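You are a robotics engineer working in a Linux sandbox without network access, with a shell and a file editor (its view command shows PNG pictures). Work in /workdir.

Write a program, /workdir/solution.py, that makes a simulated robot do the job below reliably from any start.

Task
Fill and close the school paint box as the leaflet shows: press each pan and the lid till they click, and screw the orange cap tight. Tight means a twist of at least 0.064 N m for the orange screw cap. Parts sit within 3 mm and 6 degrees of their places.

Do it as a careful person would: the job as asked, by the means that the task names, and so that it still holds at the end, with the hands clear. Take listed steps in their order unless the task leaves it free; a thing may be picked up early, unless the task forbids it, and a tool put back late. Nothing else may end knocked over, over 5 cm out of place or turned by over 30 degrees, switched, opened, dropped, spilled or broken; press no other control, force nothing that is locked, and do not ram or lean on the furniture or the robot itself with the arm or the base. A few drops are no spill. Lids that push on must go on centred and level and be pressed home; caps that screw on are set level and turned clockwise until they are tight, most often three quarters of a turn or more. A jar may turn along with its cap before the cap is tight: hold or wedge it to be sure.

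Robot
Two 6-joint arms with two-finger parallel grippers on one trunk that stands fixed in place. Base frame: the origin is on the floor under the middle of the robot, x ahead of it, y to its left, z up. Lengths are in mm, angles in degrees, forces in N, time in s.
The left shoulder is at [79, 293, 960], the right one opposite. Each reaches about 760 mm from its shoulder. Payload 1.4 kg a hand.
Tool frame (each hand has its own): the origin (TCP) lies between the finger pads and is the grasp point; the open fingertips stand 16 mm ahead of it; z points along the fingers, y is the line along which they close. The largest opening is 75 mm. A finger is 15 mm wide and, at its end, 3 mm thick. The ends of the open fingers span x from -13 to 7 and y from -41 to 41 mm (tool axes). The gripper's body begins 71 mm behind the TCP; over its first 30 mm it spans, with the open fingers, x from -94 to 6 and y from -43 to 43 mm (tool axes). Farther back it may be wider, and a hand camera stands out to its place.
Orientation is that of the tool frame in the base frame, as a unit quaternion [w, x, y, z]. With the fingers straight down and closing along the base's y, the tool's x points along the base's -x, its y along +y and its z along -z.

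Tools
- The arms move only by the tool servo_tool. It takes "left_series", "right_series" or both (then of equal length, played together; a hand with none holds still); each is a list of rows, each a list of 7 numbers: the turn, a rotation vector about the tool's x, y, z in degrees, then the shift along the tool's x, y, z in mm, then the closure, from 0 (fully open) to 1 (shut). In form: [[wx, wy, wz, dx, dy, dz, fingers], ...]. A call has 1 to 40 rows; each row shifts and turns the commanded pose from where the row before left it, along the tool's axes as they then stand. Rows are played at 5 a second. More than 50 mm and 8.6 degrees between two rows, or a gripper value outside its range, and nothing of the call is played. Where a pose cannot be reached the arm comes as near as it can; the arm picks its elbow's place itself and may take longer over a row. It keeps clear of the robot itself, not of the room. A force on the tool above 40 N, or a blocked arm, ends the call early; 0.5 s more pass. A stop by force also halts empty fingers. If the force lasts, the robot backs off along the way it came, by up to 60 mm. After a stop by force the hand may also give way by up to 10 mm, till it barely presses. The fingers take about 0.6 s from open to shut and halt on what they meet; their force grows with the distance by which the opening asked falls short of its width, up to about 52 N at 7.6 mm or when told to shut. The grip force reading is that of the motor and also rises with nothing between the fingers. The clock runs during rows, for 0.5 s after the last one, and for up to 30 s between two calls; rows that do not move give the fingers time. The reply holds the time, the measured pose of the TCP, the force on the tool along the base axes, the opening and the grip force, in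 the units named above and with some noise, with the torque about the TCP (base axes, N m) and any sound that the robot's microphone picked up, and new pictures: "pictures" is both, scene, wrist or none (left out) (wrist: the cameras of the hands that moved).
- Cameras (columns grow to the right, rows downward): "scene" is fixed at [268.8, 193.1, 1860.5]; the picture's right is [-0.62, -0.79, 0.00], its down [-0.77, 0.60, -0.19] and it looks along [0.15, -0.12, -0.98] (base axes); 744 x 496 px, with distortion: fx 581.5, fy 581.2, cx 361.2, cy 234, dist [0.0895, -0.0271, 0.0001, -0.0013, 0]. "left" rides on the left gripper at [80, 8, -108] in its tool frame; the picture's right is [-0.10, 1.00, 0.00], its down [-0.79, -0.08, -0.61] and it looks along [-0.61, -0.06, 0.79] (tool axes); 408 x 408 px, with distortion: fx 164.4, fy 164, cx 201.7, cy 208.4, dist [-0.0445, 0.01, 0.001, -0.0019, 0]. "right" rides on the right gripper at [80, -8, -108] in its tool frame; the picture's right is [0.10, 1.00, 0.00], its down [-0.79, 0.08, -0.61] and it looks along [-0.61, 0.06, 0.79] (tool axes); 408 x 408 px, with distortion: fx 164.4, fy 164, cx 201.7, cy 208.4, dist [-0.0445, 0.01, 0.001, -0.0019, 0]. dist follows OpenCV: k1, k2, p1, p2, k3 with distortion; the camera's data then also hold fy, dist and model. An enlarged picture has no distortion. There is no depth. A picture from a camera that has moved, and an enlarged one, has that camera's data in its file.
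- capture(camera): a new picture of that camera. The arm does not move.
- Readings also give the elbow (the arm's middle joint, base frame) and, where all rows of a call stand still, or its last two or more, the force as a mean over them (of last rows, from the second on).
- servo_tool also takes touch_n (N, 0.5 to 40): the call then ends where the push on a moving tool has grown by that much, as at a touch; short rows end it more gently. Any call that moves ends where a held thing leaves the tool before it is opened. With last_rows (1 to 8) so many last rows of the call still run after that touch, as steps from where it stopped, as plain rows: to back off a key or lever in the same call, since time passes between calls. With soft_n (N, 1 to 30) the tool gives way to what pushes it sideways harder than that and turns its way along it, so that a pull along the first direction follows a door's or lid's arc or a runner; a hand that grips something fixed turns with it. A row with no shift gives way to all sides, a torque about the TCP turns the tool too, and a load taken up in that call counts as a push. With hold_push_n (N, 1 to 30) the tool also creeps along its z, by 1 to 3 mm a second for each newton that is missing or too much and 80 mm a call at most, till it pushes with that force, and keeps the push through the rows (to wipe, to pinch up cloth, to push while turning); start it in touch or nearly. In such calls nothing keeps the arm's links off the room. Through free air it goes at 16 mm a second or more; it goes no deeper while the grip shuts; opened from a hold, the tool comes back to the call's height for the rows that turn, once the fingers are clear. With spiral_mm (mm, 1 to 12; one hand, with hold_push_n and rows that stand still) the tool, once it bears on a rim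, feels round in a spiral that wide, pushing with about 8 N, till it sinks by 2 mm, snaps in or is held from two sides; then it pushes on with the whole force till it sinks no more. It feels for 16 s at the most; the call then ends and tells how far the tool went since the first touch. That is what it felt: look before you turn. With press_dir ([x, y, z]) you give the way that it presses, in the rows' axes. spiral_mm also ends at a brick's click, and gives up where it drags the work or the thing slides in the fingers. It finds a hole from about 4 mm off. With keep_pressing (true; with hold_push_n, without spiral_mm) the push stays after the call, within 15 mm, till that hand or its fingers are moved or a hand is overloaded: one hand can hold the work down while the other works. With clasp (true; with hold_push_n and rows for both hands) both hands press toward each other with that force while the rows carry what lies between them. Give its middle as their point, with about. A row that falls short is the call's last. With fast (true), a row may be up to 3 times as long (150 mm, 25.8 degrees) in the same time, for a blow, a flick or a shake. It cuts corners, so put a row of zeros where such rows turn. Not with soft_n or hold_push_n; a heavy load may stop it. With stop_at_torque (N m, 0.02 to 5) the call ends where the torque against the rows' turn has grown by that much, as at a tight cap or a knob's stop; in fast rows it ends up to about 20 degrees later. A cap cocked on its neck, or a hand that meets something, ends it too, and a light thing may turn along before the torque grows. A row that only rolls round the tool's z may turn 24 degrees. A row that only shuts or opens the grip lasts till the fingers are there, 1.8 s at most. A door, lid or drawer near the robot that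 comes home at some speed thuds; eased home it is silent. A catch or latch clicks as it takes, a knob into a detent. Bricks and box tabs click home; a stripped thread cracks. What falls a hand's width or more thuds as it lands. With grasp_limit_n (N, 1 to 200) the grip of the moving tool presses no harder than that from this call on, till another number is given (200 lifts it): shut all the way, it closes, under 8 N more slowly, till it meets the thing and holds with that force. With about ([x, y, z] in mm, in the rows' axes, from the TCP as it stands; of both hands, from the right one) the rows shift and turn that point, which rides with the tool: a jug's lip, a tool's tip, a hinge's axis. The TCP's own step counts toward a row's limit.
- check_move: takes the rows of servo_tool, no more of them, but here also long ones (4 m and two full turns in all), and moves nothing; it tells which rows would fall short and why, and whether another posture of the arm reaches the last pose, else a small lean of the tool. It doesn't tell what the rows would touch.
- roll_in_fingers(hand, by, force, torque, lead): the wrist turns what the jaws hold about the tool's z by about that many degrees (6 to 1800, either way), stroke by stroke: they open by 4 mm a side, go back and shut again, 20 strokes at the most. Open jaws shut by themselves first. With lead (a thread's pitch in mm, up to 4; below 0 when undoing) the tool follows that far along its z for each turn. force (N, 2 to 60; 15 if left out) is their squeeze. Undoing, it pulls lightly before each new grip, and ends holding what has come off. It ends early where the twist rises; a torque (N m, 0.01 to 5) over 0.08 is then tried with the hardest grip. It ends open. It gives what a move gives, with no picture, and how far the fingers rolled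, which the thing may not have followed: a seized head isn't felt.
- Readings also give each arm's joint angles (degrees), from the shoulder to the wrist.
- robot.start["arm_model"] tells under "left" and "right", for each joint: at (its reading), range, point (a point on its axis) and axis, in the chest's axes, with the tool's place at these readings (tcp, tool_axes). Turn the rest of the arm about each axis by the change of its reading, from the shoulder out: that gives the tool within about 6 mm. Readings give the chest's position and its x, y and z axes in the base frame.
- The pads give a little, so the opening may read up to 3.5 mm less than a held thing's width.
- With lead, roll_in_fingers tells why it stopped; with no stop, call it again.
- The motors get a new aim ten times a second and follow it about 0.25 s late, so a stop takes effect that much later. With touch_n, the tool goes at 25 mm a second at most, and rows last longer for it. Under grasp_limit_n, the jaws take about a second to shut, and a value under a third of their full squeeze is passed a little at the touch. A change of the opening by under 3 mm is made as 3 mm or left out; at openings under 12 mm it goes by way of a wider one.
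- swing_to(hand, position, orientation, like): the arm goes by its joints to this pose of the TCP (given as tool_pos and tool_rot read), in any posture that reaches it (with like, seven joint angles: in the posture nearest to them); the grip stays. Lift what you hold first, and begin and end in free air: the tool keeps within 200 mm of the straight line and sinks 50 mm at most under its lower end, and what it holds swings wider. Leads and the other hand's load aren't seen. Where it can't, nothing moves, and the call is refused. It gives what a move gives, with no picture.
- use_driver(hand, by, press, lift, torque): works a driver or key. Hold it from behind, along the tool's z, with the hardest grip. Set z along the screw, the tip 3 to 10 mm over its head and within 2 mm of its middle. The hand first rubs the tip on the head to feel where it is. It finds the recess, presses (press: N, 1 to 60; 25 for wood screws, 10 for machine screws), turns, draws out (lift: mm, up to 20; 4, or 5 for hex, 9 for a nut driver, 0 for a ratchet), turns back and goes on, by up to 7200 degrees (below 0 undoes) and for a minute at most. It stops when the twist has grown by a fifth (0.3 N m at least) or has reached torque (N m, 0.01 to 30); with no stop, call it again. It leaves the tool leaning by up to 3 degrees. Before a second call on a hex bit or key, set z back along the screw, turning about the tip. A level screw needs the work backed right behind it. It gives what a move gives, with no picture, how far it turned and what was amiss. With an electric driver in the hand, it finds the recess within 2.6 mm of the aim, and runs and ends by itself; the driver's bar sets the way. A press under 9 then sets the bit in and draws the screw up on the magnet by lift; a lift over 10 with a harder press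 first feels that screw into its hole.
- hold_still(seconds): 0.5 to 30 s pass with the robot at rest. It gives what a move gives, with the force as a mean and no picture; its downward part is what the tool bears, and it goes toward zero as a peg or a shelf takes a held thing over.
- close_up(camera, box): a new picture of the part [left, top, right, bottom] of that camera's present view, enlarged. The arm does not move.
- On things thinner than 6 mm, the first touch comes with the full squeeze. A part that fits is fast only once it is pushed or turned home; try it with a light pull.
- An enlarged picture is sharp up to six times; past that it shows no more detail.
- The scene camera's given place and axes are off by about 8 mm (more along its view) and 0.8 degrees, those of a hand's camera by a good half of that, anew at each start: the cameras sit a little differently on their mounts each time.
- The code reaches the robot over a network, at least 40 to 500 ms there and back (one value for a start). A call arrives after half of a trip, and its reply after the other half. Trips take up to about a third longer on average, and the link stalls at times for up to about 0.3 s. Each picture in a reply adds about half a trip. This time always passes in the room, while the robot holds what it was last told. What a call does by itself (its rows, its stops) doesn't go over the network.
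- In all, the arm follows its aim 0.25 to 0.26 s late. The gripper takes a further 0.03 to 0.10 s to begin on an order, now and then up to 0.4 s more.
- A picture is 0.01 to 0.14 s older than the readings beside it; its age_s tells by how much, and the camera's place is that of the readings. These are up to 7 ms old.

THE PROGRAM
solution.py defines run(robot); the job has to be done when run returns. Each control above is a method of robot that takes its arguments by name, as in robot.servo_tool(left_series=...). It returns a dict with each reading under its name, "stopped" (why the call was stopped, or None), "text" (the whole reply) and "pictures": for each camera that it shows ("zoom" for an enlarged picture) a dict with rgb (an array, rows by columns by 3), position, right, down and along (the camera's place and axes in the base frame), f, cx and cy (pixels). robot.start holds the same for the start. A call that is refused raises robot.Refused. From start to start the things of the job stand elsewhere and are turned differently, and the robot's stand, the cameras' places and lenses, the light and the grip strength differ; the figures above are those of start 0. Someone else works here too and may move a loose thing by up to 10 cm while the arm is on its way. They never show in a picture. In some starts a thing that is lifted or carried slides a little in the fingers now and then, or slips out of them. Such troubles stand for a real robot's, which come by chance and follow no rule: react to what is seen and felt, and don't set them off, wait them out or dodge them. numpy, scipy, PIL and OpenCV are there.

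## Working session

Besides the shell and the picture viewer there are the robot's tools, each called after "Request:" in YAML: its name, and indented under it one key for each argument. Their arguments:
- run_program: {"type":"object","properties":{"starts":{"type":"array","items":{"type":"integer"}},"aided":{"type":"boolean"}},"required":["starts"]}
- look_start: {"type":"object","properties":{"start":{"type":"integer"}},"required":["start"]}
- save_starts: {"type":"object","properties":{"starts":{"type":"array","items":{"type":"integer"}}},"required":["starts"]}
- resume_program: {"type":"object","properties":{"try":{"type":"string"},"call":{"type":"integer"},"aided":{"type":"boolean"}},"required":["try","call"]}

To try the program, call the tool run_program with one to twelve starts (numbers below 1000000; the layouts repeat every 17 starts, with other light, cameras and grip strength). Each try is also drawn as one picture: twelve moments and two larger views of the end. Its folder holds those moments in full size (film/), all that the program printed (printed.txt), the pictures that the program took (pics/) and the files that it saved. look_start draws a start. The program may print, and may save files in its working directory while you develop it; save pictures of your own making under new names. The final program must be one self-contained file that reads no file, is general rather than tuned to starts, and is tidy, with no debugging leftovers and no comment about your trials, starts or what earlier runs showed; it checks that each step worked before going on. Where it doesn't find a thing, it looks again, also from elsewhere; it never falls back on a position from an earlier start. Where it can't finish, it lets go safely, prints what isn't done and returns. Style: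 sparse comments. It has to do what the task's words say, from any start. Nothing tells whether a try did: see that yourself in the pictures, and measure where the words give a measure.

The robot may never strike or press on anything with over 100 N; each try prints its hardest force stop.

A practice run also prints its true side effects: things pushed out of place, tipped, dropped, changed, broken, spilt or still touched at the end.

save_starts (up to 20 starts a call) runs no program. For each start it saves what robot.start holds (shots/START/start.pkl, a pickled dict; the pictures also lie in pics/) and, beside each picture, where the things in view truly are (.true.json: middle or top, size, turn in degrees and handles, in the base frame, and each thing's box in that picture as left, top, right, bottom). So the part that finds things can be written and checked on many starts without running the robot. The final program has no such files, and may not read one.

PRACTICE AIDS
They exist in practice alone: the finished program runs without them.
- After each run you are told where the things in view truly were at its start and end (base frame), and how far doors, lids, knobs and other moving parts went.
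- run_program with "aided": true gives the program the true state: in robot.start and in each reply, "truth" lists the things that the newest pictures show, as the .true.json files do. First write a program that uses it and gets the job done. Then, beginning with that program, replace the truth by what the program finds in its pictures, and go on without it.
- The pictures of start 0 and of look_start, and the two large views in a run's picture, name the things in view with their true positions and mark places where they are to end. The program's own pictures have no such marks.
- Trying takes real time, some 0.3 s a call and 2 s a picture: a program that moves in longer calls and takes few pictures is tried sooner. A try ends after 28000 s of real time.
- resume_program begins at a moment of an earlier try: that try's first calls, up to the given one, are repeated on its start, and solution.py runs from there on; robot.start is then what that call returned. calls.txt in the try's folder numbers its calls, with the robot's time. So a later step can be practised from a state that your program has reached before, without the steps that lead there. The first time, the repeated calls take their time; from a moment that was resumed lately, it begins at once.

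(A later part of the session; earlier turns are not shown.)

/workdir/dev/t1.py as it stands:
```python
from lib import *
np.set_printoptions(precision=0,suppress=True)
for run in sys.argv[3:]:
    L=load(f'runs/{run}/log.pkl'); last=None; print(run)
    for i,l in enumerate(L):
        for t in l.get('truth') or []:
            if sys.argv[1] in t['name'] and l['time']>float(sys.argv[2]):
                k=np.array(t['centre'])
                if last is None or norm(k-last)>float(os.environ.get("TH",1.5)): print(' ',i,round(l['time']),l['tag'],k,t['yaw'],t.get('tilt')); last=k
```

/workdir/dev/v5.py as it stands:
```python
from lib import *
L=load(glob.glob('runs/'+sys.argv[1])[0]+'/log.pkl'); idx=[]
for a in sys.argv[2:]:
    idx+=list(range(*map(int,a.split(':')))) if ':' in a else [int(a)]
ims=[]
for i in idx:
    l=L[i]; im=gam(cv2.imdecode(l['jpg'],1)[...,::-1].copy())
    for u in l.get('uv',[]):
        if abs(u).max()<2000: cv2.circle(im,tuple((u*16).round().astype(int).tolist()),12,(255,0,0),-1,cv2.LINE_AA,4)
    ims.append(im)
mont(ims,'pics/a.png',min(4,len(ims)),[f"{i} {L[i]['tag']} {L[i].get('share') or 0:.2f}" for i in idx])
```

```bash
cd /workdir; python dev/v5.py 030_start78 145 146 151 152 219 220 224 225 231 233 238 242; python dev/t1.py green 0 030_start78; sed -n '/^def identify/,/^def [a-z]/p;/^def paint_seen/,/^def [a-z]/p;/^PAINTS/,/^def [a-z]/p' src/4[56]*.py
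```

```text
030_start78
  0 4 find_fingers<start_up [365. 409. 758.] 151.0 32
  0 4 find_fingers<start_up [458. -39. 759.] -41.0 0
  1 7 find_fingers<start_up [365. 409. 758.] 151.0 32
  1 7 find_fingers<start_up [458. -39. 759.] -41.0 0
  2 11 locate_box<start_up [365. 409. 758.] 151.0 32
  2 11 locate_box<start_up [458. -39. 759.] -41.0 0
  3 11 locate_box<start_up [365. 409. 758.] 151.0 32
  3 11 locate_box<start_up [458. -39. 759.] -41.0 0
  4 16 sight_box<start_up [365. 409. 758.] 151.0 32
  4 16 sight_box<start_up [458. -39. 759.] -41.0 0
  5 19 sight_box<start_up [365. 409. 758.] 151.0 32
  5 19 sight_box<start_up [458. -39. 759.] -41.0 0
  6 22 sight_box<start_up [365. 409. 758.] 151.0 32
  6 22 sight_box<start_up [458. -39. 759.] -41.0 0
  7 25 sight_box<start_up [365. 409. 758.] 151.0 32
  7 25 sight_box<start_up [458. -39. 759.] -41.0 0
  8 31 sight_box<start_up [365. 409. 758.] 151.0 32
  8 31 sight_box<start_up [458. -39. 759.] -41.0 0
  9 42 sight_box<start_up [365. 409. 758.] 151.0 32
  9 42 sight_box<start_up [458. -39. 759.] -41.0 0
  10 44 sight_box<start_up [365. 409. 758.] 151.0 32
  10 44 sight_box<start_up [458. -39. 759.] -41.0 0
  11 49 sight_box<start_up [365. 409. 758.] 151.0 32
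  11 49 sight_box<start_up [458. -39. 759.] -41.0 0
  12 55 sight_box<start_up [365. 409. 758.] 151.0 32
  12 55 sight_box<start_up [458. -39. 759.] -41.0 0
  13 59 sight_box<start_up [365. 409. 758.] 151.0 32
  13 59 sight_box<start_up [458. -39. 759.] -41.0 0
  14 66 scan<survey [365. 409. 758.] 151.0 32
  14 66 scan<survey [458. -39. 759.] -41.0 0
  15 68 scan<survey [365. 409. 758.] 151.0 32
  15 68 scan<survey [458. -39. 759.] -41.0 0
  16 72 sight_box<scan [365. 409. 758.] 151.0 32
  16 72 sight_box<scan [458. -39. 759.] -41.0 0
  17 72 scan<survey [365. 409. 758.] 151.0 32
  17 72 scan<survey [458. -39. 759.] -41.0 0
  18 74 sight_box<scan [365. 409. 758.] 151.0 32
  18 74 sight_box<scan [458. -39. 759.] -41.0 0
  19 74 scan<survey [365. 409. 758.] 151.0 32
  19 74 scan<survey [458. -39. 759.] -41.0 0
  20 76 sight_box<scan [365. 409. 758.] 151.0 32
  20 76 sight_box<scan [458. -39. 759.] -41.0 0
  21 76 scan<survey [365. 409. 758.] 151.0 32
  21 76 scan<survey [458. -39. 759.] -41.0 0
  22 78 sight_box<scan [365. 409. 758.] 151.0 32
  22 78 sight_box<scan [458. -39. 759.] -41.0 0
  23 78 scan<survey [365. 409. 758.] 151.0 32
  23 78 scan<survey [458. -39. 759.] -41.0 0
  24 81 sight_box<scan [365. 409. 758.] 151.0 32
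  24 81 sight_box<scan [458. -39. 759.] -41.0 0
  25 81 scan<survey [365. 409. 758.] 151.0 32
  25 81 scan<survey [458. -39. 759.] -41.0 0
  26 84 sight_box<scan [365. 409. 758.] 151.0 32
  26 84 sight_box<scan [458. -39. 759.] -41.0 0
  27 84 scan<survey [365. 409. 758.] 151.0 32
  27 84 scan<survey [458. -39. 759.] -41.0 0
  28 92 sight_box<scan [365. 409. 758.] 151.0 32
  28 92 sight_box<scan [458. -39. 759.] -41.0 0
  29 92 scan<survey [365. 409. 758.] 151.0 32
  29 92 scan<survey [458. -39. 759.] -41.0 0
  30 94 sight_box<scan [365. 409. 758.] 151.0 32
  30 94 sight_box<scan [458. -39. 759.] -41.0 0
  31 94 scan<survey [365. 409. 758.] 151.0 32
  31 94 scan<survey [458. -39. 759.] -41.0 0
  32 97 scan<survey [365. 409. 758.] 151.0 32
  32 97 scan<survey [458. -39. 759.] -41.0 0
  33 99 scan<survey [365. 409. 758.] 151.0 32
  33 99 scan<survey [458. -39. 759.] -41.0 0
  34 105 views_of<scan [365. 409. 758.] 151.0 32
  34 105 views_of<scan [458. -39. 759.] -41.0 0
  35 109 views_of<scan [365. 409. 758.] 151.0 32
  35 109 views_of<scan [458. -39. 759.] -41.0 0
  36 112 views_of<scan [365. 409. 758.] 151.0 32
  36 112 views_of<scan [458. -39. 759.] -41.0 0
  37 116 views_of<scan [365. 409. 758.] 151.0 32
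  37 116 views_of<scan [458. -39. 759.] -41.0 0
  38 122 views_of<inspect [365. 409. 758.] 151.0 32
  38 122 views_of<inspect [458. -39. 759.] -41.0 0
  39 126 views_of<inspect [365. 409. 758.] 151.0 32
  39 126 views_of<inspect [458. -39. 759.] -41.0 0
  40 130 views_of<inspect [365. 409. 758.] 151.0 32
  40 130 views_of<inspect [458. -39. 759.] -41.0 0
  41 133 views_of<inspect [365. 409. 758.] 151.0 32
  41 133 views_of<inspect [458. -39. 759.] -41.0 0
  42 136 views_of<inspect [365. 409. 758.] 151.0 32
  42 136 views_of<inspect [458. -39. 759.] -41.0 0
  43 138 views_of<inspect [365. 409. 758.] 151.0 32
  43 138 views_of<inspect [458. -39. 759.] -41.0 0
  44 141 views_of<inspect [365. 409. 758.] 151.0 32
  44 141 views_of<inspect [458. -39. 759.] -41.0 0
  45 144 views_of<inspect [365. 409. 758.] 151.0 32
  45 144 views_of<inspect [458. -39. 759.] -41.0 0
  46 146 views_of<inspect [365. 409. 758.] 151.0 32
  46 146 views_of<inspect [458. -39. 759.] -41.0 0
  47 150 views_of<inspect [365. 409. 758.] 151.0 32
  47 150 views_of<inspect [458. -39. 759.] -41.0 0
  48 152 views_of<inspect [365. 409. 758.] 151.0 32
  48 152 views_of<inspect [458. -39. 759.] -41.0 0
  49 155 views_of<inspect [365. 409. 758.] 151.0 32
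  49 155 views_of<inspect [458. -39. 759.] -41.0 0
  50 158 views_of<inspect [365. 409. 758.] 151.0 32
  50 158 views_of<inspect [458. -39. 759.] -41.0 0
  51 160 views_of<inspect [365. 409. 758.] 151.0 32
  51 160 views_of<inspect [458. -39. 759.] -41.0 0
  52 164 views_of<inspect [365. 409. 758.] 151.0 32
  52 164 views_of<inspect [458. -39. 759.] -41.0 0
  53 167 views_of<inspect [365. 409. 758.] 151.0 32
  53 167 views_of<inspect [458. -39. 759.] -41.0 0
  54 169 views_of<inspect [365. 409. 758.] 151.0 32
  54 169 views_of<inspect [458. -39. 759.] -41.0 0
  55 173 views_of<inspect [365. 409. 758.] 151.0 32
  55 173 views_of<inspect [458. -39. 759.] -41.0 0
  56 175 views_of<inspect [365. 409. 758.] 151.0 32
  56 175 views_of<inspect [458. -39. 759.] -41.0 0
  57 178 views_of<inspect [365. 409. 758.] 151.0 32
  57 178 views_of<inspect [458. -39. 759.] -41.0 0
  58 180 views_of<inspect [365. 409. 758.] 151.0 32
  58 180 views_of<inspect [458. -39. 759.] -41.0 0
  59 183 views_of<inspect [365. 409. 758.] 151.0 32
  59 183 views_of<inspect [458. -39. 759.] -41.0 0
  60 186 views_of<inspect [365. 409. 758.] 151.0 32
  60 186 views_of<inspect [458. -39. 759.] -41.0 0
  61 188 views_of<inspect [365. 409. 758.] 151.0 32
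  61 188 views_of<inspect [458. -39. 759.] -41.0 0
  62 196 views_of<inspect [365. 409. 758.] 151.0 32
  62 196 views_of<inspect [458. -39. 759.] -41.0 0
  63 199 views_of<inspect [365. 409. 758.] 151.0 32
  63 199 views_of<inspect [458. -39. 759.] -41.0 0
  64 204 views_of<inspect [365. 409. 758.] 151.0 32
  64 204 views_of<inspect [458. -39. 759.] -41.0 0
  65 207 views_of<inspect [365. 409. 758.] 151.0 32
  65 207 views_of<inspect [458. -39. 759.] -41.0 0
  66 212 views_of<inspect [365. 409. 758.] 151.0 32
  66 212 views_of<inspect [458. -39. 759.] -41.0 0
  67 214 views_of<inspect [365. 409. 758.] 151.0 32
  67 214 views_of<inspect [458. -39. 759.] -41.0 0
  68 219 views_of<inspect [365. 409. 758.] 151.0 32
  68 219 views_of<inspect [458. -39. 759.] -41.0 0
  69 222 views_of<inspect [365. 409. 758.] 151.0 32
  69 222 views_of<inspect [458. -39. 759.] -41.0 0
  70 231 find<take [365. 409. 758.] 151.0 32
  70 231 find<take [458. -39. 759.] -41.0 0
  71 233 find<take [365. 409. 758.] 151.0 32
  71 233 find<take [458. -39. 759.] -41.0 0
  72 236 find<take [365. 409. 758.] 151.0 32
  72 236 find<take [458. -39. 759.] -41.0 0
  73 240 find<take [365. 409. 758.] 151.0 32
  73 240 find<take [458. -39. 759.] -41.0 0
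  74 243 check_hold<take [365. 409. 758.] 151.0 32
  74 243 check_hold<take [458. -39. 759.] -41.0 0
  75 245 check_hold<bring [365. 409. 758.] 151.0 32
  75 245 check_hold<bring [458. -39. 759.] -41.0 0
  76 263 find<take [365. 409. 758.] 151.0 32
  76 263 find<take [397.  27. 759.] -41.0 0
  77 266 find<take [365. 409. 758.] 151.0 32
  77 266 find<take [397.  27. 759.] -41.0 0
  78 269 find<take [365. 409. 758.] 151.0 32
  78 269 find<take [397.  27. 759.] -41.0 0
  79 272 find<take [365. 409. 758.] 151.0 32
  79 272 find<take [397.  27. 759.] -41.0 0
  80 276 check_hold<take [365. 409. 758.] 151.0 32
  80 276 check_hold<take [397.  27. 759.] -41.0 0
  81 279 check_hold<bring [365. 409. 758.] 151.0 32
  81 279 check_hold<bring [397.  27. 759.] -41.0 0
  82 279 sight_box<<genexpr> [365. 409. 758.] 151.0 32
  82 279 sight_box<<genexpr> [397.  27. 759.] -41.0 0
  83 284 check_hold<offset [365. 409. 758.] 151.0 32
  83 284 check_hold<offset [397.  27. 759.] -41.0 0
  84 284 sight_box<offset [365. 409. 758.] 151.0 32
  84 284 sight_box<offset [397.  27. 759.] -41.0 0
  85 286 check_hold<offset [365. 409. 758.] 151.0 32
  85 286 check_hold<offset [397.  27. 759.] -41.0 0
  86 286 sight_box<offset [365. 409. 758.] 151.0 32
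  86 286 sight_box<offset [397.  27. 759.] -41.0 0
  87 302 find<take [365. 409. 758.] 151.0 31
  87 302 find<take [397.  27. 759.] -41.0 0
  88 306 find<take [365. 409. 758.] 151.0 31
  88 306 find<take [397.  27. 759.] -41.0 0
  89 309 find<take [365. 409. 758.] 151.0 31
  89 309 find<take [397.  27. 759.] -41.0 0
  90 312 check_hold<take [365. 409. 758.] 151.0 31
  90 312 check_hold<take [397.  27. 759.] -41.0 0
  91 314 check_hold<bring [365. 409. 758.] 151.0 31
  91 314 check_hold<bring [397.  27. 759.] -41.0 0
  92 324 views_of<inspect [365. 409. 758.] 151.0 31
  92 324 views_of<inspect [397.  27. 759.] -41.0 0
  93 328 views_of<inspect [365. 409. 758.] 151.0 31
  93 328 views_of<inspect [397.  27. 759.] -41.0 0
  94 339 find<take [365. 409. 758.] 151.0 31
  94 339 find<take [397.  27. 759.] -41.0 0
  95 343 find<take [365. 409. 758.] 151.0 31
  95 343 find<take [397.  27. 759.] -41.0 0
  96 345 find<take [365. 409. 758.] 151.0 31
  96 345 find<take [397.  27. 759.] -41.0 0
  97 348 check_hold<take [365. 409. 758.] 151.0 31
  97 348 check_hold<take [397.  27. 759.] -41.0 0
  98 355 check_hold<bring [365. 409. 758.] 151.0 31
  98 355 check_hold<bring [397.  27. 759.] -41.0 0
  99 355 sight_box<<genexpr> [365. 409. 758.] 151.0 31
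  99 355 sight_box<<genexpr> [397.  27. 759.] -41.0 0
  100 359 check_hold<offset [365. 409. 758.] 151.0 31
  100 359 check_hold<offset [397.  27. 759.] -41.0 0
  101 359 sight_box<offset [365. 409. 758.] 151.0 31
  101 359 sight_box<offset [397.  27. 759.] -41.0 0
  102 362 check_hold<offset [365. 409. 758.] 151.0 31
  102 362 check_hold<offset [397.  27. 759.] -41.0 0
  103 362 sight_box<offset [365. 409. 758.] 151.0 31
  103 362 sight_box<offset [397.  27. 759.] -41.0 0
  104 365 check_hold<offset [365. 409. 758.] 151.0 31
  104 365 check_hold<offset [397.  27. 759.] -41.0 0
  105 365 sight_box<offset [365. 409. 758.] 151.0 31
  105 365 sight_box<offset [397.  27. 759.] -41.0 0
  106 367 check_hold<offset [365. 409. 758.] 151.0 31
  106 367 check_hold<offset [397.  27. 759.] -41.0 0
  107 367 sight_box<offset [365. 409. 758.] 151.0 31
  107 367 sight_box<offset [397.  27. 759.] -41.0 0
  108 385 find<take [365. 409. 758.] 151.0 31
  108 385 find<take [397.  27. 759.] -41.0 0
  109 389 find<take [365. 409. 758.] 151.0 31
  109 389 find<take [397.  27. 759.] -41.0 0
  110 393 find<take [365. 409. 758.] 151.0 31
  110 393 find<take [397.  27. 759.] -41.0 0
  111 397 find<take [365. 409. 758.] 151.0 31
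  111 397 find<take [397.  27. 759.] -41.0 0
  112 400 check_hold<take [365. 409. 758.] 151.0 31
  112 400 check_hold<take [397.  27. 759.] -41.0 0
  113 403 check_hold<bring [365. 409. 758.] 151.0 31
  113 403 check_hold<bring [397.  27. 759.] -41.0 0
  114 419 views_of<inspect [365. 409. 758.] 151.0 31
  114 419 views_of<inspect [397.  27. 759.] -42.0 0
  115 422 views_of<inspect [365. 409. 758.] 151.0 31
  115 422 views_of<inspect [397.  27. 759.] -42.0 0
  116 426 find<take [365. 409. 758.] 151.0 31
  116 426 find<take [397.  27. 759.] -42.0 0
  117 429 find<take [365. 409. 758.] 151.0 31
  117 429 find<take [397.  27. 759.] -42.0 0
  118 431 find<take [365. 409. 758.] 151.0 31
  118 431 find<take [397.  27. 759.] -42.0 0
  119 434 check_hold<take [365. 409. 758.] 151.0 31
  119 434 check_hold<take [397.  27. 759.] -42.0 0
  120 437 check_hold<bring [365. 409. 758.] 151.0 31
  120 437 check_hold<bring [397.  27. 759.] -42.0 0
  121 454 views_of<inspect [365. 409. 758.] 151.0 31
  121 454 views_of<inspect [397.  27. 759.] -42.0 0
  122 457 views_of<inspect [365. 409. 758.] 151.0 31
  122 457 views_of<inspect [397.  27. 759.] -42.0 0
  123 468 find<take [365. 409. 758.] 151.0 31
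  123 468 find<take [397.  27. 759.] -42.0 0
  124 472 find<take [365. 409. 758.] 151.0 31
  124 472 find<take [397.  27. 759.] -42.0 0
  125 473 find<take [365. 409. 758.] 151.0 31
  125 473 find<take [397.  27. 759.] -42.0 0
  126 476 find<take [365. 409. 758.] 151.0 31
  126 476 find<take [397.  27. 759.] -42.0 0
  127 479 check_hold<take [365. 409. 758.] 151.0 31
  127 479 check_hold<take [397.  27. 759.] -42.0 0
  128 487 check_hold<bring [365. 409. 758.] 151.0 31
  128 487 check_hold<bring [397.  27. 759.] -42.0 0
  129 487 sight_box<<genexpr> [365. 409. 758.] 151.0 31
  129 487 sight_box<<genexpr> [397.  27. 759.] -42.0 0
  130 492 check_hold<offset [365. 409. 758.] 151.0 31
  130 492 check_hold<offset [397.  27. 759.] -42.0 0
  131 492 sight_box<offset [365. 409. 758.] 151.0 31
  131 492 sight_box<offset [397.  27. 759.] -42.0 0
  132 495 check_hold<offset [365. 409. 758.] 151.0 31
  132 495 check_hold<offset [397.  27. 759.] -42.0 0
  133 495 sight_box<offset [365. 409. 758.] 151.0 31
  133 495 sight_box<offset [397.  27. 759.] -42.0 0
  134 498 check_hold<offset [365. 409. 758.] 151.0 31
  134 498 check_hold<offset [397.  27. 759.] -42.0 0
  135 498 sight_box<offset [365. 409. 758.] 151.0 31
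  135 498 sight_box<offset [397.  27. 759.] -42.0 0
  136 501 check_hold<offset [365. 409. 758.] 151.0 31
  136 501 check_hold<offset [397.  27. 759.] -42.0 0
  137 501 sight_box<offset [365. 409. 758.] 151.0 31
  137 501 sight_box<offset [397.  27. 759.] -42.0 0
  138 504 check_hold<offset [365. 409. 758.] 151.0 31
  138 504 check_hold<offset [397.  27. 759.] -42.0 0
  139 504 sight_box<offset [365. 409. 758.] 151.0 31
  139 504 sight_box<offset [397.  27. 759.] -42.0 0
  140 516 find<take [365. 409. 758.] 151.0 31
  140 516 find<take [397.  27. 759.] -42.0 0
  141 519 find<take [365. 409. 758.] 151.0 31
  141 519 find<take [397.  27. 759.] -42.0 0
  142 524 find<take [365. 409. 758.] 151.0 31
  142 524 find<take [397.  27. 759.] -42.0 0
  143 525 find<take [365. 409. 758.] 151.0 31
  143 525 find<take [397.  27. 759.] -42.0 0
  144 528 check_hold<take [365. 409. 758.] 151.0 31
  144 528 check_hold<take [397.  27. 759.] -42.0 0
  145 530 check_hold<bring [365. 409. 758.] 151.0 31
  145 530 check_hold<bring [397.  27. 759.] -42.0 0
  146 542 find<take [365. 409. 758.] 151.0 31
  146 542 find<take [398.  26. 759.] -42.0 0
  147 542 find<take [365. 409. 758.] 151.0 31
  147 542 find<take [398.  26. 759.] -42.0 0
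  148 548 find<take [365. 409. 758.] 151.0 31
  148 548 find<take [398.  26. 759.] -42.0 0
  149 548 find<take [365. 409. 758.] 151.0 31
  149 548 find<take [398.  26. 759.] -42.0 0
  150 552 find<take [365. 409. 758.] 151.0 31
  150 552 find<take [398.  26. 759.] -42.0 0
< truncated lines 304-481 >
...0
  240 969 find<take [364. 409. 757.] 151.0 30
  240 969 find<take [395.  32. 759.] -44.0 0
  241 970 find<take [364. 409. 757.] 151.0 30
  241 970 find<take [395.  32. 759.] -44.0 0
  242 973 check_hold<take [364. 409. 757.] 151.0 30
  242 973 check_hold<take [395.  32. 759.] -44.0 0
  243 975 check_hold<bring [364. 409. 757.] 151.0 30
  243 975 check_hold<bring [395.  32. 759.] -44.0 0
  244 975 sight_box<<genexpr> [364. 409. 757.] 151.0 30
  244 975 sight_box<<genexpr> [395.  32. 759.] -44.0 0
  245 980 check_hold<offset [364. 409. 757.] 151.0 30
  245 980 check_hold<offset [395.  32. 759.] -44.0 0
  246 980 sight_box<offset [364. 409. 757.] 151.0 30
  246 980 sight_box<offset [395.  32. 759.] -44.0 0
  247 983 check_hold<offset [364. 409. 757.] 151.0 30
  247 983 check_hold<offset [395.  32. 759.] -44.0 0
  248 983 sight_box<offset [364. 409. 757.] 151.0 30
  248 983 sight_box<offset [395.  32. 759.] -44.0 0
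  249 986 check_hold<offset [364. 409. 757.] 151.0 30
  249 986 check_hold<offset [395.  32. 759.] -44.0 0
  250 986 sight_box<offset [364. 409. 757.] 151.0 30
  250 986 sight_box<offset [395.  32. 759.] -44.0 0
  251 989 check_hold<offset [364. 409. 757.] 151.0 30
  251 989 check_hold<offset [395.  32. 759.] -44.0 0
  252 989 sight_box<offset [364. 409. 757.] 151.0 30
  252 989 sight_box<offset [395.  32. 759.] -44.0 0
  253 994 check_hold<offset [364. 409. 757.] 151.0 30
  253 994 check_hold<offset [395.  32. 759.] -44.0 0
  254 994 sight_box<offset [364. 409. 757.] 151.0 30
  254 994 sight_box<offset [395.  32. 759.] -44.0 0
  255 998 check_hold<offset [364. 409. 757.] 151.0 30
  255 998 check_hold<offset [395.  32. 759.] -44.0 0
  256 998 sight_box<offset [364. 409. 757.] 151.0 30
  256 998 sight_box<offset [395.  32. 759.] -44.0 0
  257 1013 sight_box<poke [364. 409. 757.] 151.0 30
  257 1013 sight_box<poke [395.  32. 759.] -44.0 0
  258 1033 sight_box<views_of [364. 409. 757.] 151.0 29
  258 1033 sight_box<views_of [395.  32. 759.] -44.0 0
  259 1033 views_of<look_in_box [364. 409. 757.] 151.0 29
  259 1033 views_of<look_in_box [395.  32. 759.] -44.0 0
  260 1037 sight_box<views_of [364. 409. 757.] 151.0 29
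  260 1037 sight_box<views_of [395.  32. 759.] -44.0 0
  261 1037 views_of<look_in_box [364. 409. 757.] 151.0 29
  261 1037 views_of<look_in_box [395.  32. 759.] -44.0 0
  262 1040 sight_box<views_of [364. 409. 757.] 151.0 29
  262 1040 sight_box<views_of [395.  32. 759.] -44.0 0
  263 1040 views_of<look_in_box [364. 409. 757.] 151.0 29
  263 1040 views_of<look_in_box [395.  32. 759.] -44.0 0
  264 1046 sight_box<views_of [364. 409. 757.] 151.0 29
  264 1046 sight_box<views_of [395.  32. 759.] -44.0 0
  265 1046 views_of<inspect [364. 409. 757.] 151.0 29
  265 1046 views_of<inspect [395.  32. 759.] -44.0 0
  266 1049 sight_box<views_of [364. 409. 757.] 151.0 29
  266 1049 sight_box<views_of [395.  32. 759.] -44.0 0
  267 1049 views_of<inspect [364. 409. 757.] 151.0 29
  267 1049 views_of<inspect [395.  32. 759.] -44.0 0
  268 1053 sight_box<poke [364. 409. 757.] 151.0 29
  268 1053 sight_box<poke [395.  32. 759.] -44.0 0
  269 1073 sight_box<views_of [364. 409. 757.] 151.0 29
  269 1073 sight_box<views_of [395.  32. 759.] -44.0 0
  270 1073 views_of<look_in_box [364. 409. 757.] 151.0 29
  270 1073 views_of<look_in_box [395.  32. 759.] -44.0 0
  271 1077 sight_box<views_of [364. 409. 757.] 151.0 29
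  271 1077 sight_box<views_of [395.  32. 759.] -44.0 0
  272 1077 views_of<look_in_box [364. 409. 757.] 151.0 29
  272 1077 views_of<look_in_box [395.  32. 759.] -44.0 0
  273 1080 sight_box<views_of [364. 409. 757.] 151.0 29
  273 1080 sight_box<views_of [395.  32. 759.] -44.0 0
  274 1080 views_of<look_in_box [364. 409. 757.] 151.0 29
  274 1080 views_of<look_in_box [395.  32. 759.] -44.0 0
  275 1085 sight_box<views_of [364. 409. 757.] 151.0 29
  275 1085 sight_box<views_of [395.  32. 759.] -44.0 0
  276 1085 views_of<inspect [364. 409. 757.] 151.0 29
  276 1085 views_of<inspect [395.  32. 759.] -44.0 0
  277 1089 sight_box<views_of [364. 409. 757.] 151.0 29
  277 1089 sight_box<views_of [395.  32. 759.] -44.0 0
  278 1089 views_of<inspect [364. 409. 757.] 151.0 29
  278 1089 views_of<inspect [395.  32. 759.] -44.0 0
  279 1093 sight_box<poke [364. 409. 757.] 151.0 29
  279 1093 sight_box<poke [395.  32. 759.] -44.0 0
  280 1113 sight_box<views_of [364. 409. 757.] 151.0 29
  280 1113 sight_box<views_of [395.  32. 759.] -44.0 0
  281 1113 views_of<look_in_box [364. 409. 757.] 151.0 29
  281 1113 views_of<look_in_box [395.  32. 759.] -44.0 0
  282 1117 sight_box<views_of [364. 409. 757.] 151.0 29
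  282 1117 sight_box<views_of [395.  32. 759.] -44.0 0
  283 1117 views_of<look_in_box [364. 409. 757.] 151.0 29
  283 1117 views_of<look_in_box [395.  32. 759.] -44.0 0
  284 1120 sight_box<views_of [364. 409. 757.] 151.0 29
  284 1120 sight_box<views_of [395.  32. 759.] -44.0 0
  285 1120 views_of<look_in_box [364. 409. 757.] 151.0 29
  285 1120 views_of<look_in_box [395.  32. 759.] -44.0 0
  286 1125 sight_box<take [364. 409. 757.] 151.0 29
  286 1125 sight_box<take [395.  32. 759.] -44.0 0
  287 1125 find<take [364. 409. 757.] 151.0 29
  287 1125 find<take [395.  32. 759.] -44.0 0
  288 1130 find<take [364. 409. 757.] 151.0 29
  288 1130 find<take [395.  32. 759.] -44.0 0
  289 1134 find<take [364. 409. 757.] 151.0 29
  289 1134 find<take [395.  32. 759.] -44.0 0
  290 1137 find<take [364. 409. 757.] 151.0 29
  290 1137 find<take [395.  32. 759.] -44.0 0
  291 1144 sight_box<views_of [364. 409. 757.] 151.0 29
  291 1144 sight_box<views_of [395.  32. 759.] -44.0 0
  292 1144 views_of<look_in_box [364. 409. 757.] 151.0 29
  292 1144 views_of<look_in_box [395.  32. 759.] -44.0 0
  293 1148 sight_box<views_of [364. 409. 757.] 151.0 29
  293 1148 sight_box<views_of [395.  32. 759.] -44.0 0
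  294 1148 views_of<look_in_box [364. 409. 757.] 151.0 29
  294 1148 views_of<look_in_box [395.  32. 759.] -44.0 0
  295 1151 sight_box<views_of [364. 409. 757.] 151.0 29
  295 1151 sight_box<views_of [395.  32. 759.] -44.0 0
  296 1151 views_of<look_in_box [364. 409. 757.] 151.0 29
  296 1151 views_of<look_in_box [395.  32. 759.] -44.0 0
  297 1156 sight_box<views_of [364. 409. 757.] 151.0 29
  297 1156 sight_box<views_of [395.  32. 759.] -44.0 0
  298 1156 views_of<inspect [364. 409. 757.] 151.0 29
  298 1156 views_of<inspect [395.  32. 759.] -44.0 0
  299 1160 sight_box<views_of [364. 409. 757.] 151.0 29
  299 1160 sight_box<views_of [395.  32. 759.] -44.0 0
  300 1160 views_of<inspect [364. 409. 757.] 151.0 29
  300 1160 views_of<inspect [395.  32. 759.] -44.0 0
  301 1164 sight_box<poke [364. 409. 757.] 151.0 29
  301 1164 sight_box<poke [395.  32. 759.] -44.0 0
  302 1186 sight_box<views_of [364. 409. 757.] 151.0 29
  302 1186 sight_box<views_of [395.  32. 759.] -44.0 0
  303 1186 views_of<look_in_box [364. 409. 757.] 151.0 29
  303 1186 views_of<look_in_box [395.  32. 759.] -44.0 0
  304 1190 sight_box<views_of [364. 409. 757.] 151.0 29
  304 1190 sight_box<views_of [395.  32. 759.] -44.0 0
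  305 1190 views_of<look_in_box [364. 409. 757.] 151.0 29
  305 1190 views_of<look_in_box [395.  32. 759.] -44.0 0
  306 1193 sight_box<views_of [364. 409. 757.] 151.0 29
  306 1193 sight_box<views_of [395.  32. 759.] -44.0 0
  307 1193 views_of<look_in_box [364. 409. 757.] 151.0 29
  307 1193 views_of<look_in_box [395.  32. 759.] -44.0 0
  308 1196 sight_box<poke [364. 409. 757.] 151.0 29
  308 1196 sight_box<poke [395.  32. 759.] -44.0 0
  309 1216 sight_box<views_of [364. 409. 757.] 151.0 29
  309 1216 sight_box<views_of [395.  32. 759.] -44.0 0
  310 1216 views_of<look_in_box [364. 409. 757.] 151.0 29
  310 1216 views_of<look_in_box [395.  32. 759.] -44.0 0
  311 1220 sight_box<views_of [364. 409. 757.] 151.0 29
  311 1220 sight_box<views_of [395.  32. 759.] -44.0 0
  312 1220 views_of<look_in_box [364. 409. 757.] 151.0 29
  312 1220 views_of<look_in_box [395.  32. 759.] -44.0 0
  313 1223 sight_box<views_of [364. 409. 757.] 151.0 29
  313 1223 sight_box<views_of [395.  32. 759.] -44.0 0
  314 1223 views_of<look_in_box [364. 409. 757.] 151.0 29
  314 1223 views_of<look_in_box [395.  32. 759.] -44.0 0
  315 1225 sight_box<poke [364. 409. 757.] 151.0 29
  315 1225 sight_box<poke [395.  32. 759.] -44.0 0
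  316 1245 sight_box<views_of [364. 409. 757.] 151.0 29
  316 1245 sight_box<views_of [395.  32. 759.] -44.0 0
  317 1245 views_of<look_in_box [364. 409. 757.] 151.0 29
  317 1245 views_of<look_in_box [395.  32. 759.] -44.0 0
  318 1248 sight_box<views_of [364. 409. 757.] 151.0 29
  318 1248 sight_box<views_of [395.  32. 759.] -44.0 0
  319 1248 views_of<look_in_box [364. 409. 757.] 151.0 29
  319 1248 views_of<look_in_box [395.  32. 759.] -44.0 0
  320 1251 sight_box<views_of [364. 409. 757.] 151.0 29
  320 1251 sight_box<views_of [395.  32. 759.] -44.0 0
  321 1251 views_of<look_in_box [364. 409. 757.] 151.0 29
  321 1251 views_of<look_in_box [395.  32. 759.] -44.0 0
  322 1257 sight_box<views_of [364. 409. 757.] 151.0 29
  322 1257 sight_box<views_of [395.  32. 759.] -44.0 0
  323 1257 views_of<inspect [364. 409. 757.] 151.0 29
  323 1257 views_of<inspect [395.  32. 759.] -44.0 0
  324 1261 sight_box<views_of [364. 409. 757.] 151.0 29
  324 1261 sight_box<views_of [395.  32. 759.] -44.0 0
  325 1261 views_of<inspect [364. 409. 757.] 151.0 29
  325 1261 views_of<inspect [395.  32. 759.] -44.0 0
  326 1268 sight_box<take [364. 409. 757.] 151.0 29
  326 1268 sight_box<take [395.  32. 759.] -44.0 0
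  327 1268 find<take [364. 409. 757.] 151.0 29
  327 1268 find<take [395.  32. 759.] -44.0 0
  328 1272 find<take [364. 409. 757.] 151.0 29
  328 1272 find<take [395.  32. 759.] -44.0 0
  329 1276 find<take [364. 409. 757.] 151.0 29
  329 1276 find<take [395.  32. 759.] -44.0 0
  330 1280 find<take [364. 409. 757.] 151.0 29
  330 1280 find<take [395.  32. 759.] -44.0 0
  331 1288 sight_box<views_of [364. 409. 757.] 151.0 29
  331 1288 sight_box<views_of [395.  32. 759.] -44.0 0
  332 1288 views_of<look_in_box [364. 409. 757.] 151.0 29
  332 1288 views_of<look_in_box [395.  32. 759.] -44.0 0
  333 1291 sight_box<views_of [364. 409. 757.] 151.0 29
  333 1291 sight_box<views_of [395.  32. 759.] -44.0 0
  334 1291 views_of<look_in_box [364. 409. 757.] 151.0 29
  334 1291 views_of<look_in_box [395.  32. 759.] -44.0 0
  335 1294 sight_box<views_of [364. 409. 757.] 151.0 29
  335 1294 sight_box<views_of [395.  32. 759.] -44.0 0
  336 1294 views_of<look_in_box [364. 409. 757.] 151.0 29
  336 1294 views_of<look_in_box [395.  32. 759.] -44.0 0
  337 1299 sight_box<views_of [364. 409. 757.] 151.0 29
  337 1299 sight_box<views_of [395.  32. 759.] -44.0 0
  338 1299 views_of<inspect [364. 409. 757.] 151.0 29
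  338 1299 views_of<inspect [395.  32. 759.] -44.0 0
  339 1304 sight_box<views_of [364. 409. 757.] 151.0 29
  339 1304 sight_box<views_of [395.  32. 759.] -44.0 0
  340 1304 views_of<inspect [364. 409. 757.] 151.0 29
  340 1304 views_of<inspect [395.  32. 759.] -44.0 0
  341 1307 sight_box<poke [364. 409. 757.] 151.0 29
  341 1307 sight_box<poke [395.  32. 759.] -44.0 0
  342 1328 sight_box<views_of [364. 409. 757.] 151.0 29
  342 1328 sight_box<views_of [395.  32. 759.] -44.0 0
  343 1328 views_of<look_in_box [364. 409. 757.] 151.0 29
  343 1328 views_of<look_in_box [395.  32. 759.] -44.0 0
  344 1332 sight_box<views_of [364. 409. 757.] 151.0 29
  344 1332 sight_box<views_of [395.  32. 759.] -44.0 0
  345 1332 views_of<look_in_box [364. 409. 757.] 151.0 29
  345 1332 views_of<look_in_box [395.  32. 759.] -44.0 0
  346 1345 sight_box<views_of [364. 409. 757.] 151.0 29
  346 1345 sight_box<views_of [395.  32. 759.] -44.0 0
  347 1345 views_of<look_in_box [364. 409. 757.] 151.0 29
  347 1345 views_of<look_in_box [395.  32. 759.] -44.0 0
  348 1348 sight_box<poke [364. 409. 757.] 151.0 29
  348 1348 sight_box<poke [395.  32. 759.] -44.0 0
  349 1374 sight_box<views_of [364. 409. 757.] 152.0 29
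  349 1374 sight_box<views_of [395.  32. 759.] -44.0 0
  350 1374 views_of<look_in_box [364. 409. 757.] 152.0 29
  350 1374 views_of<look_in_box [395.  32. 759.] -44.0 0
  351 1378 sight_box<views_of [364. 409. 757.] 152.0 29
  351 1378 sight_box<views_of [395.  32. 759.] -44.0 0
  352 1378 views_of<look_in_box [364. 409. 757.] 152.0 29
  352 1378 views_of<look_in_box [395.  32. 759.] -44.0 0
  353 1382 sight_box<views_of [364. 409. 757.] 152.0 29
  353 1382 sight_box<views_of [395.  32. 759.] -44.0 0
  354 1382 views_of<look_in_box [364. 409. 757.] 152.0 29
  354 1382 views_of<look_in_box [395.  32. 759.] -44.0 0
  355 1389 sight_box<views_of [364. 409. 757.] 152.0 29
  355 1389 sight_box<views_of [395.  32. 759.] -44.0 0
  356 1389 views_of<inspect [364. 409. 757.] 152.0 29
  356 1389 views_of<inspect [395.  32. 759.] -44.0 0
  357 1394 sight_box<views_of [364. 409. 757.] 152.0 29
  357 1394 sight_box<views_of [395.  32. 759.] -44.0 0
  358 1394 views_of<inspect [364. 409. 757.] 152.0 29
  358 1394 views_of<inspect [395.  32. 759.] -44.0 0
  359 1402 sight_box<take [364. 409. 757.] 152.0 29
  359 1402 sight_box<take [395.  32. 759.] -44.0 0
  360 1402 find<take [364. 409. 757.] 152.0 29
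  360 1402 find<take [395.  32. 759.] -44.0 0
PAINTS = {"white": (0.89, 0.88, 0.89), "yellow": (0.9, 0.73, 0.2), "orange": (0.86, 0.43, 0.2),
          "red": (0.72, 0.21, 0.21), "pink": (0.91, 0.53, 0.68), "purple": (0.43, 0.26, 0.59),
          "blue": (0.19, 0.32, 0.67), "teal": (0.14, 0.53, 0.57), "green": (0.24, 0.54, 0.26),
          "brown": (0.41, 0.28, 0.21), "grey": (0.52, 0.53, 0.57), "black": (0.22, 0.22, 0.24)}


def paint_distance(a, b):
def paint_seen(view, place):
    """The colour of a pan's cake, with its white rim as 1, or None if the view does not show it."""
    colour = face_colour(view, place, PAN)
    rim, seen = top_view(view, apply(place, Edges.rectangle(6 * Z, (21, 31), 0, 1.0).points)[None])
    if colour is None or seen.mean() < 0.5:
        return None
    grey = surroundings(view, place[:3, 3])
    return colour / grey * grey.mean() / np.quantile(rim[seen].mean(-1), 0.87)


def identify(views, point):
def identify(views, point):
    """The small part that lies at the point, as its shape and fit, or None."""
    patches, fits = [Patch(view, point) for view in views], {}
    for reach, shape in itertools.product((9, 18), SKETCHES):
        if shape not in HUES or any(shows_hue(view, point, HUES[shape]) for view in views):
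            fit = search(shape, views, patches, reach)
            fits[shape] = max(fit, fits.get(shape, fit), key=lambda f: f.merit)
        found = max(fits, key=lambda s: fits[s].merit)
        if fits[found].share > (0.65 if shape is CAP else 0.85):
            break
    fit = fits[found]
    if fit.share < 0.6:
        return None
    if found in (PAN, CAP) and is_flipped(found, views, fit):
        fit = Fit(found.edges, views, fit.pose @ pose(rot(X, np.pi)), sigmas(5, 10), (2.5, 1.5, 1, 0.7),
                  slack=1.5, shifts=fit.shifts)
    return found, fit


def face_colour(view, place, shape):
```

View /workdir/pics/a.png

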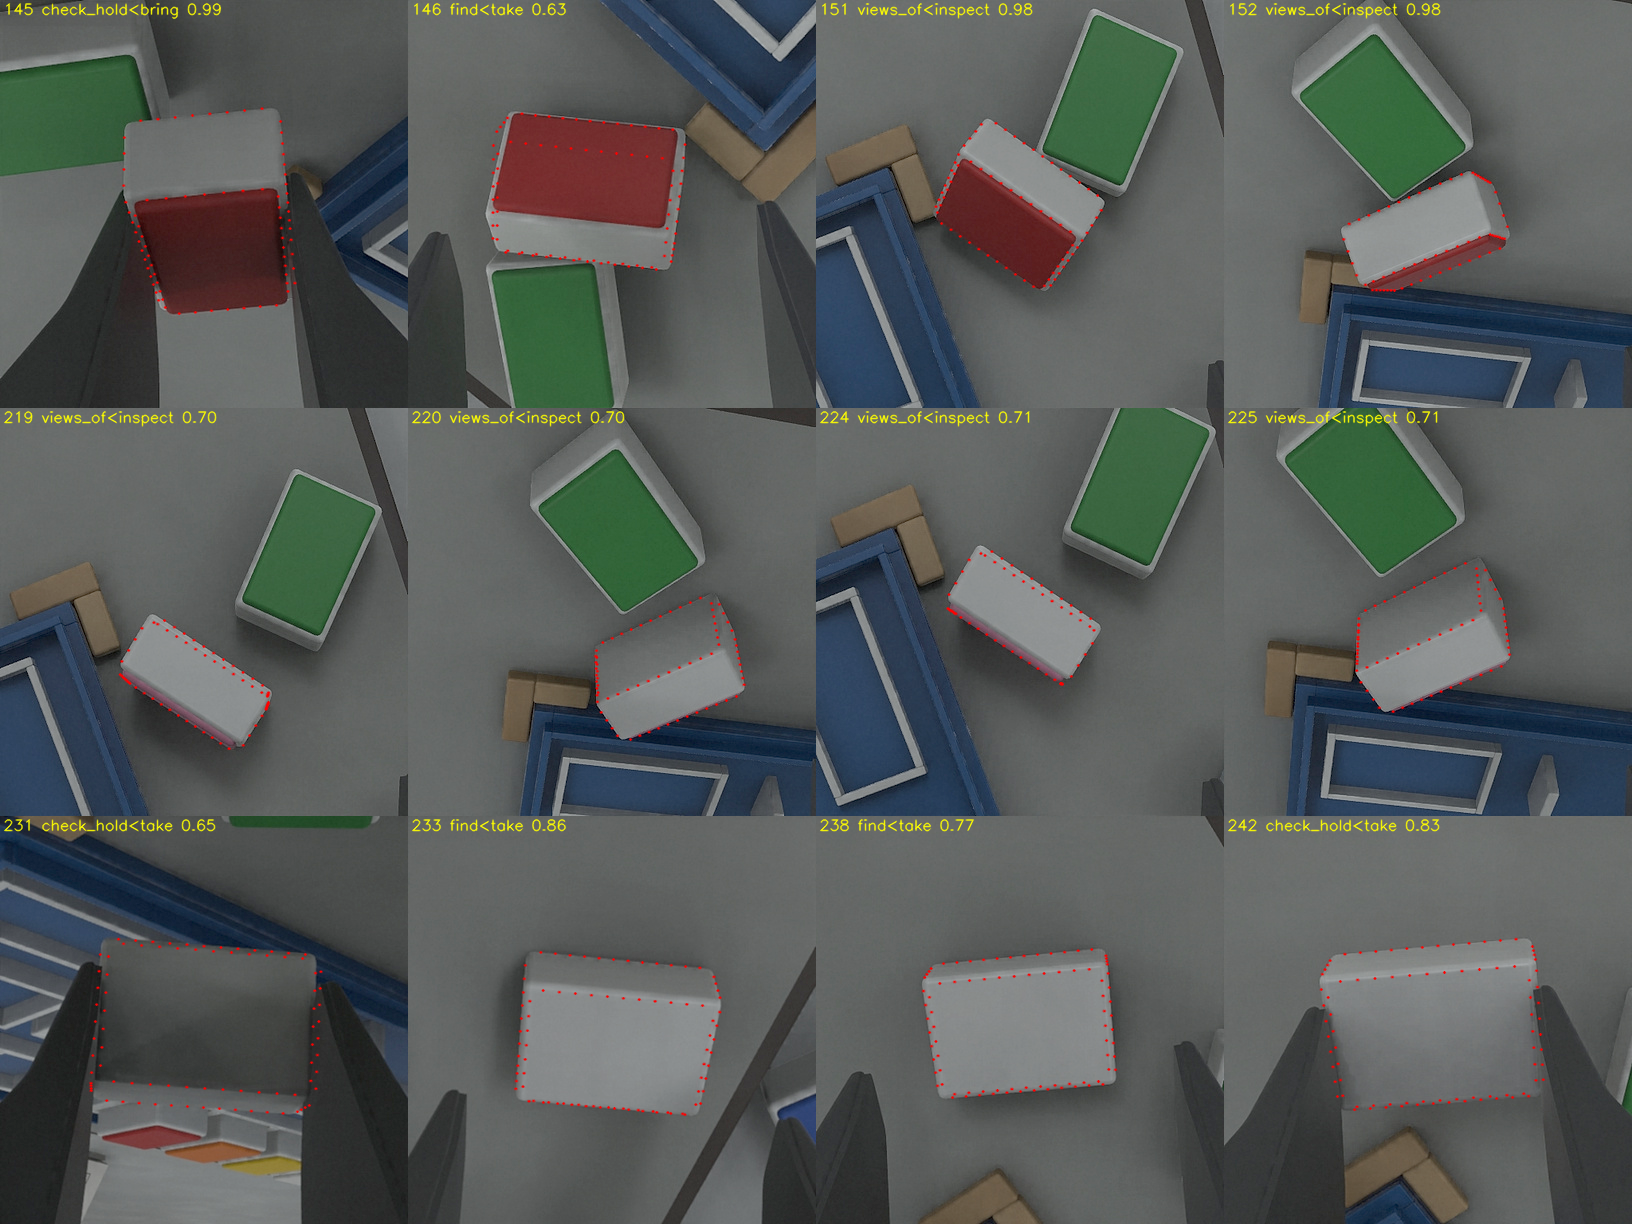

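```bash
cd /workdir; sed -n '/^def face_colour/,$p' src/45_search.py | sed -n '1,/^def unhidden/p'; sed -n '/^def paint_distance/,/^def paint_seen/p;/^def surroundings/,/^def [a-z]/p;/^def search/,/^def [a-z]/p' src/45_search.py src/46_spot.py; grep -n '^def \|^class \|^[A-Z]* = ' src/45_search.py src/46_spot.py | cut -c1-120
```

```text
def search(shape, views, patches, reach=9.0):
    """The best fit of a shape that lies any way up near the patches' point."""
    sketch = SKETCHES[shape]
    ways, favour = orientations_of(sketch)
    scores, shifts = map(np.array, zip(*(patch.scan(sketch, ways, reach) for patch in patches)))
    order, fits = np.argsort(-scores.sum(0) * favour), []
    axes = np.array([patch.axes for patch in patches])
    for k in order[distinct(ways[order], sketch.turns, 20 * DEG, 5)]:
        seen = np.einsum("vij,vj->vi", axes, shifts[:, k])
        shift = np.linalg.lstsq(np.r_[axes.reshape(-1, 3), 0.15 * np.eye(3)], np.r_[seen.ravel(), 0, 0, 0])[0]
        rest = np.array([(s - a.T @ a @ shift) @ v.cam[:3, :2] for s, a, v in zip(shifts[:, k], axes, views)])
        for flip in (np.eye(3), rot(X, np.pi))[:1 + (shape is PAN)]:
            fits.append(Fit(shape.edges, views, pose(ways[k] @ flip, patches[0].point + shift), sigmas(5, 10),
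                            (2.5, 1.5, 1, 0.7), slack=1.5, shifts=rest))
    return max(fits, key=lambda fit: fit.merit)


def unhidden(shape, terrain, held=False):
def paint_distance(a, b):
    """How unlike two colours are. Brightness counts for little, as a shadow may lie on one of them."""
    a, b = np.maximum(a, 0.01), np.maximum(b, 0.01)
    return np.hypot(norm(a / a.sum() - b / b.sum()), 0.2 * np.log(a.sum() / b.sum()))


def shows_hue(view, point, hue):
    rgb, seen = top_view(view, grid(point[:2] - 15, point[:2] + 15, point[2], 1.0))
    rgb = rgb[seen] / surroundings(view, point)
    chroma = rgb / (rgb.sum(-1, keepdims=True) + 1e-3) - 1 / 3
    return np.sum((norm(chroma) > 0.08) & (unit(chroma) @ unit(hue - np.mean(hue)) > 0.95)) > 60


def paint_seen(view, place):
def surroundings(view, point):
    """The colour of the grey ground around a part."""
    ring = rot(Z, np.arange(60) * 6 * DEG) @ X * np.array([24, 28, 32])[:, None, None]
    rgb, seen = top_view(view, ring + point)
    return np.median(rgb[seen], 0) + 1 if seen.any() else np.full(3, 128.0)
src/45_search.py:5:def turned_up(ups, step):
src/45_search.py:12:def sphere(n):
src/45_search.py:18:def angle_between(a, b, turns):
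src/45_search.py:24:def distinct(orientations, turns, apart, most=None):
src/45_search.py:32:class Patch:
src/45_search.py:79:def orientations_of(sketch):
src/45_search.py:87:SKETCHES = {shape: Shape(shape.name, 2 * shape.half, pieces, turns) for shape, pieces, turns in (
src/45_search.py:95:def search(shape, views, patches, reach=9.0):
src/45_search.py:112:def unhidden(shape, terrain, held=False):
src/45_search.py:123:def seat_fit(shape, terrain, views, place):
src/45_search.py:131:def track(shape, view, place, spread, axis, model, reach=12):
src/46_spot.py:3:def enclosed_spots(view, middle, reach, cell=1.25):
src/46_spot.py:25:def streak(view, middle, reach, channel, height):
src/46_spot.py:47:def cake_line(view, place):
src/46_spot.py:61:STREAKS = {BRUSH: (0, 14.0, [pose(rot(Y, way * np.pi / 2), (21 * way, 0, -2)) for way in (1, -1)]),
src/46_spot.py:65:def fit_long(shape, views, point):
src/46_spot.py:73:HUES = {DABBER: (1.0, 0.82, 0.2), ERASER: (0.22, 0.62, 0.4), CAP: (1.0, 0.45, 0.18)}
src/46_spot.py:74:PAINTS = {"white": (0.89, 0.88, 0.89), "yellow": (0.9, 0.73, 0.2), "orange": (0.86, 0.43, 0.2),
src/46_spot.py:80:def paint_distance(a, b):
src/46_spot.py:86:def shows_hue(view, point, hue):
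src/46_spot.py:93:def paint_seen(view, place):
src/46_spot.py:103:def identify(views, point):
src/46_spot.py:122:def face_colour(view, place, shape):
src/46_spot.py:131:def is_flipped(shape, views, fit):
src/46_spot.py:149:def surroundings(view, point):
```

```bash
cd /workdir; grep '\*\*\|=====' runs/030_start96/trace.txt | awk '/grey/,0' | cut -c1-170;  awk '/===== lid/,0' runs/030_start96/trace.txt | grep -v 'hold \|slid\|box [lr]\|line_up' | cut -c1-150 | head -32
```

```text
[1294|362] ===== grey pan cpu 261 [329, 329]
[1343|374] ===== black pan cpu 264 [350, 350]
[1397|390] ===== water well cpu 268 [372, 372]
[1589|460] **  inserted water well False [-152.7  252.1   -3.6   -0.4    0.3   11. ]
[1674|480] ===== cap cpu 283 [403, 401]
[2002|532] ===== brush cpu 297 [422, 422]
[2068|551] ===== eraser cpu 301 [449, 449]
[2114|565] ** SETBACK eraser the part may not be in its place transfer fit_in carry_out
[2129|571] ===== dabber cpu 306 [481, 481]
[2179|587] ** SETBACK dabber the part may not be in its place transfer fit_in carry_out
[2276|621] ===== lid cpu 317 [503, 496]
[2305|627] **   !! left ['follow', 'travel', 'bring'] ['stops so far: 2', 'stopped in row 10 (left hand): the arm was blocked; the commanded pose is now the measured one'
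[2305|627] ** SETBACK lid stopped in row 10 (left hand): the arm was blocked; the comm follow travel bring
[2320|631] ** SETBACK lid the part is far off its place line_up insert transfer
[2418|662] **  poke lid
[2438|663] ** SETBACK lid the part does not click fit_in carry_out run
[2664|747] **  inserted lid False [-6.8 -6.1  5.2  1.7  0.9  0.9]
[2705|758] **  inserted lid False [-8.8  5.4 11.8  2.1  5.8  1. ]
[2739|765] ** SETBACK lid the fingers missed the part transfer fit_in carry_out
[2276|621] ===== lid cpu 317 [503, 496]
[2276|621] plan left at [ 41.  282.9  18.5] w 60.0 tilt 29 cost 1.6 g [-5.8  0.  37.2] askew 0 margin 25
[2280|622]    track find<take 0.56 273 [ 0.9 -0.6  0.4 -0.1 -0.2  0.3] open 75.0
[2280|623]    track find<take 0.56 274 [ 0.8 -0.7  0.3 -0.  -0.2  0.2] open 75.0
[2286|624]    track find<take 0.57 245 [ 0.3 -0.9  0.7 -0.   0.1 -0. ] open 75.0
[2292|625]    track find<take 0.54 239 [-0.9  1.4  0.   0.1 -0.1  0. ] open 75.0
[2297|626]    track find<take 0.54 242 [-0.   0.7  0.3 -0.  -0.   0. ] open 75.0
[2301|627]  taken 59.5 paint []
[2301|627]  bring insert [ 0.   0.  78.3] tilt 29 up [0. 0. 1.]
[2305|627] **   !! left ['follow', 'travel', 'bring'] ['stops so far: 2', 'stopped in row 10 (left hand): the arm was blocked; the commanded pose is n
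[2305|627] ** SETBACK lid stopped in row 10 (left hand): the arm was blocked; the comm follow travel bring
[2306|627]  bring insert [ 0.   0.  78.3] tilt 29 up [0. 0. 1.]
[2324|631]  bring insert [ 0.   0.  78.3] tilt 29 up [0. 0. 1.]
[2356|643]   offset feel_in [-2.6  2.2 -3.7  0.5  0.4  0.3] F [-1.1  0.1 -1. ]
[2360|645]   offset feel_in [-1.3  1.6 -3.4  0.4  0.2  0.2] F [ 0.5  0.  -0.3]
[2365|647]   offset feel_in [ 0.2  0.2 -3.6  0.2  0.1 -0.2] F [ 0.5 -0.1 -0.7]
[2370|649]   offset feel_in [-1.   0.2 -3.   0.2  0.2 -0.1] F [ 1.2 -1.4  0.6]
[2374|651]   offset feel_in [-0.  -0.3 -3.3  0.   0.1 -0.2] F [ 0.1 -0.1 -0.3]
[2379|653]   offset feel_in [ 0.2 -0.8 -3.6 -0.1 -0.3 -0.2] F [-0.3  0.4 -0.5]
[2384|655]   offset feel_in [ 0.  -0.6 -3.5  0.  -0.4 -0.2] F [ 0.1  0.5 -0.1]
[2405|662]   offset feel_in [-2.6  0.5 -1.8 -0.   0.9  0.1] F [-2.2  1.4 -0.3]
[2412|662]   !! left ['follow', 'press', 'insert'] ['stops so far: 3', 'stopped in row 3 (left hand): the arm was blocked; the commanded pose is now t
[2412|662]   pressed clicks 12 [ 6.  -2.8  2.1] [20. 12. 11.]
[2412|662]   let_go 70.0 [ 6.  -2.8  2.1] [20. 12. 11.] at [-4.6  0.4 64.2] yaw -1 w 59.8
[2418|662]  inserted lid True [0. 0. 0. 0. 0. 0.]
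[2418|662] **  poke lid
[2434|663]   !! left ['follow', 'press', 'poke'] ['stops so far: 4', 'stopped in row 3 (left hand): the arm was blocked (hand on something outside); t
[2434|663]   pressed clicks 12 [ 4.2 -2.2  0.5] [-2. -1.  1.]
[2438|663] ** SETBACK lid the part does not click fit_in carry_out run
[2440|663]  look_again lid [ 0.   0.  26.3]
[2451|669]    seat lid 3 0.23 509 [ 0.1  0.2  0.4  0.5 -0.3 -1.2]
[2451|669]    track views_of<look_in_box 0.55 263 [ 0.5  2.9  1.  -0.1  0.1 -4.3] open 74.5
```

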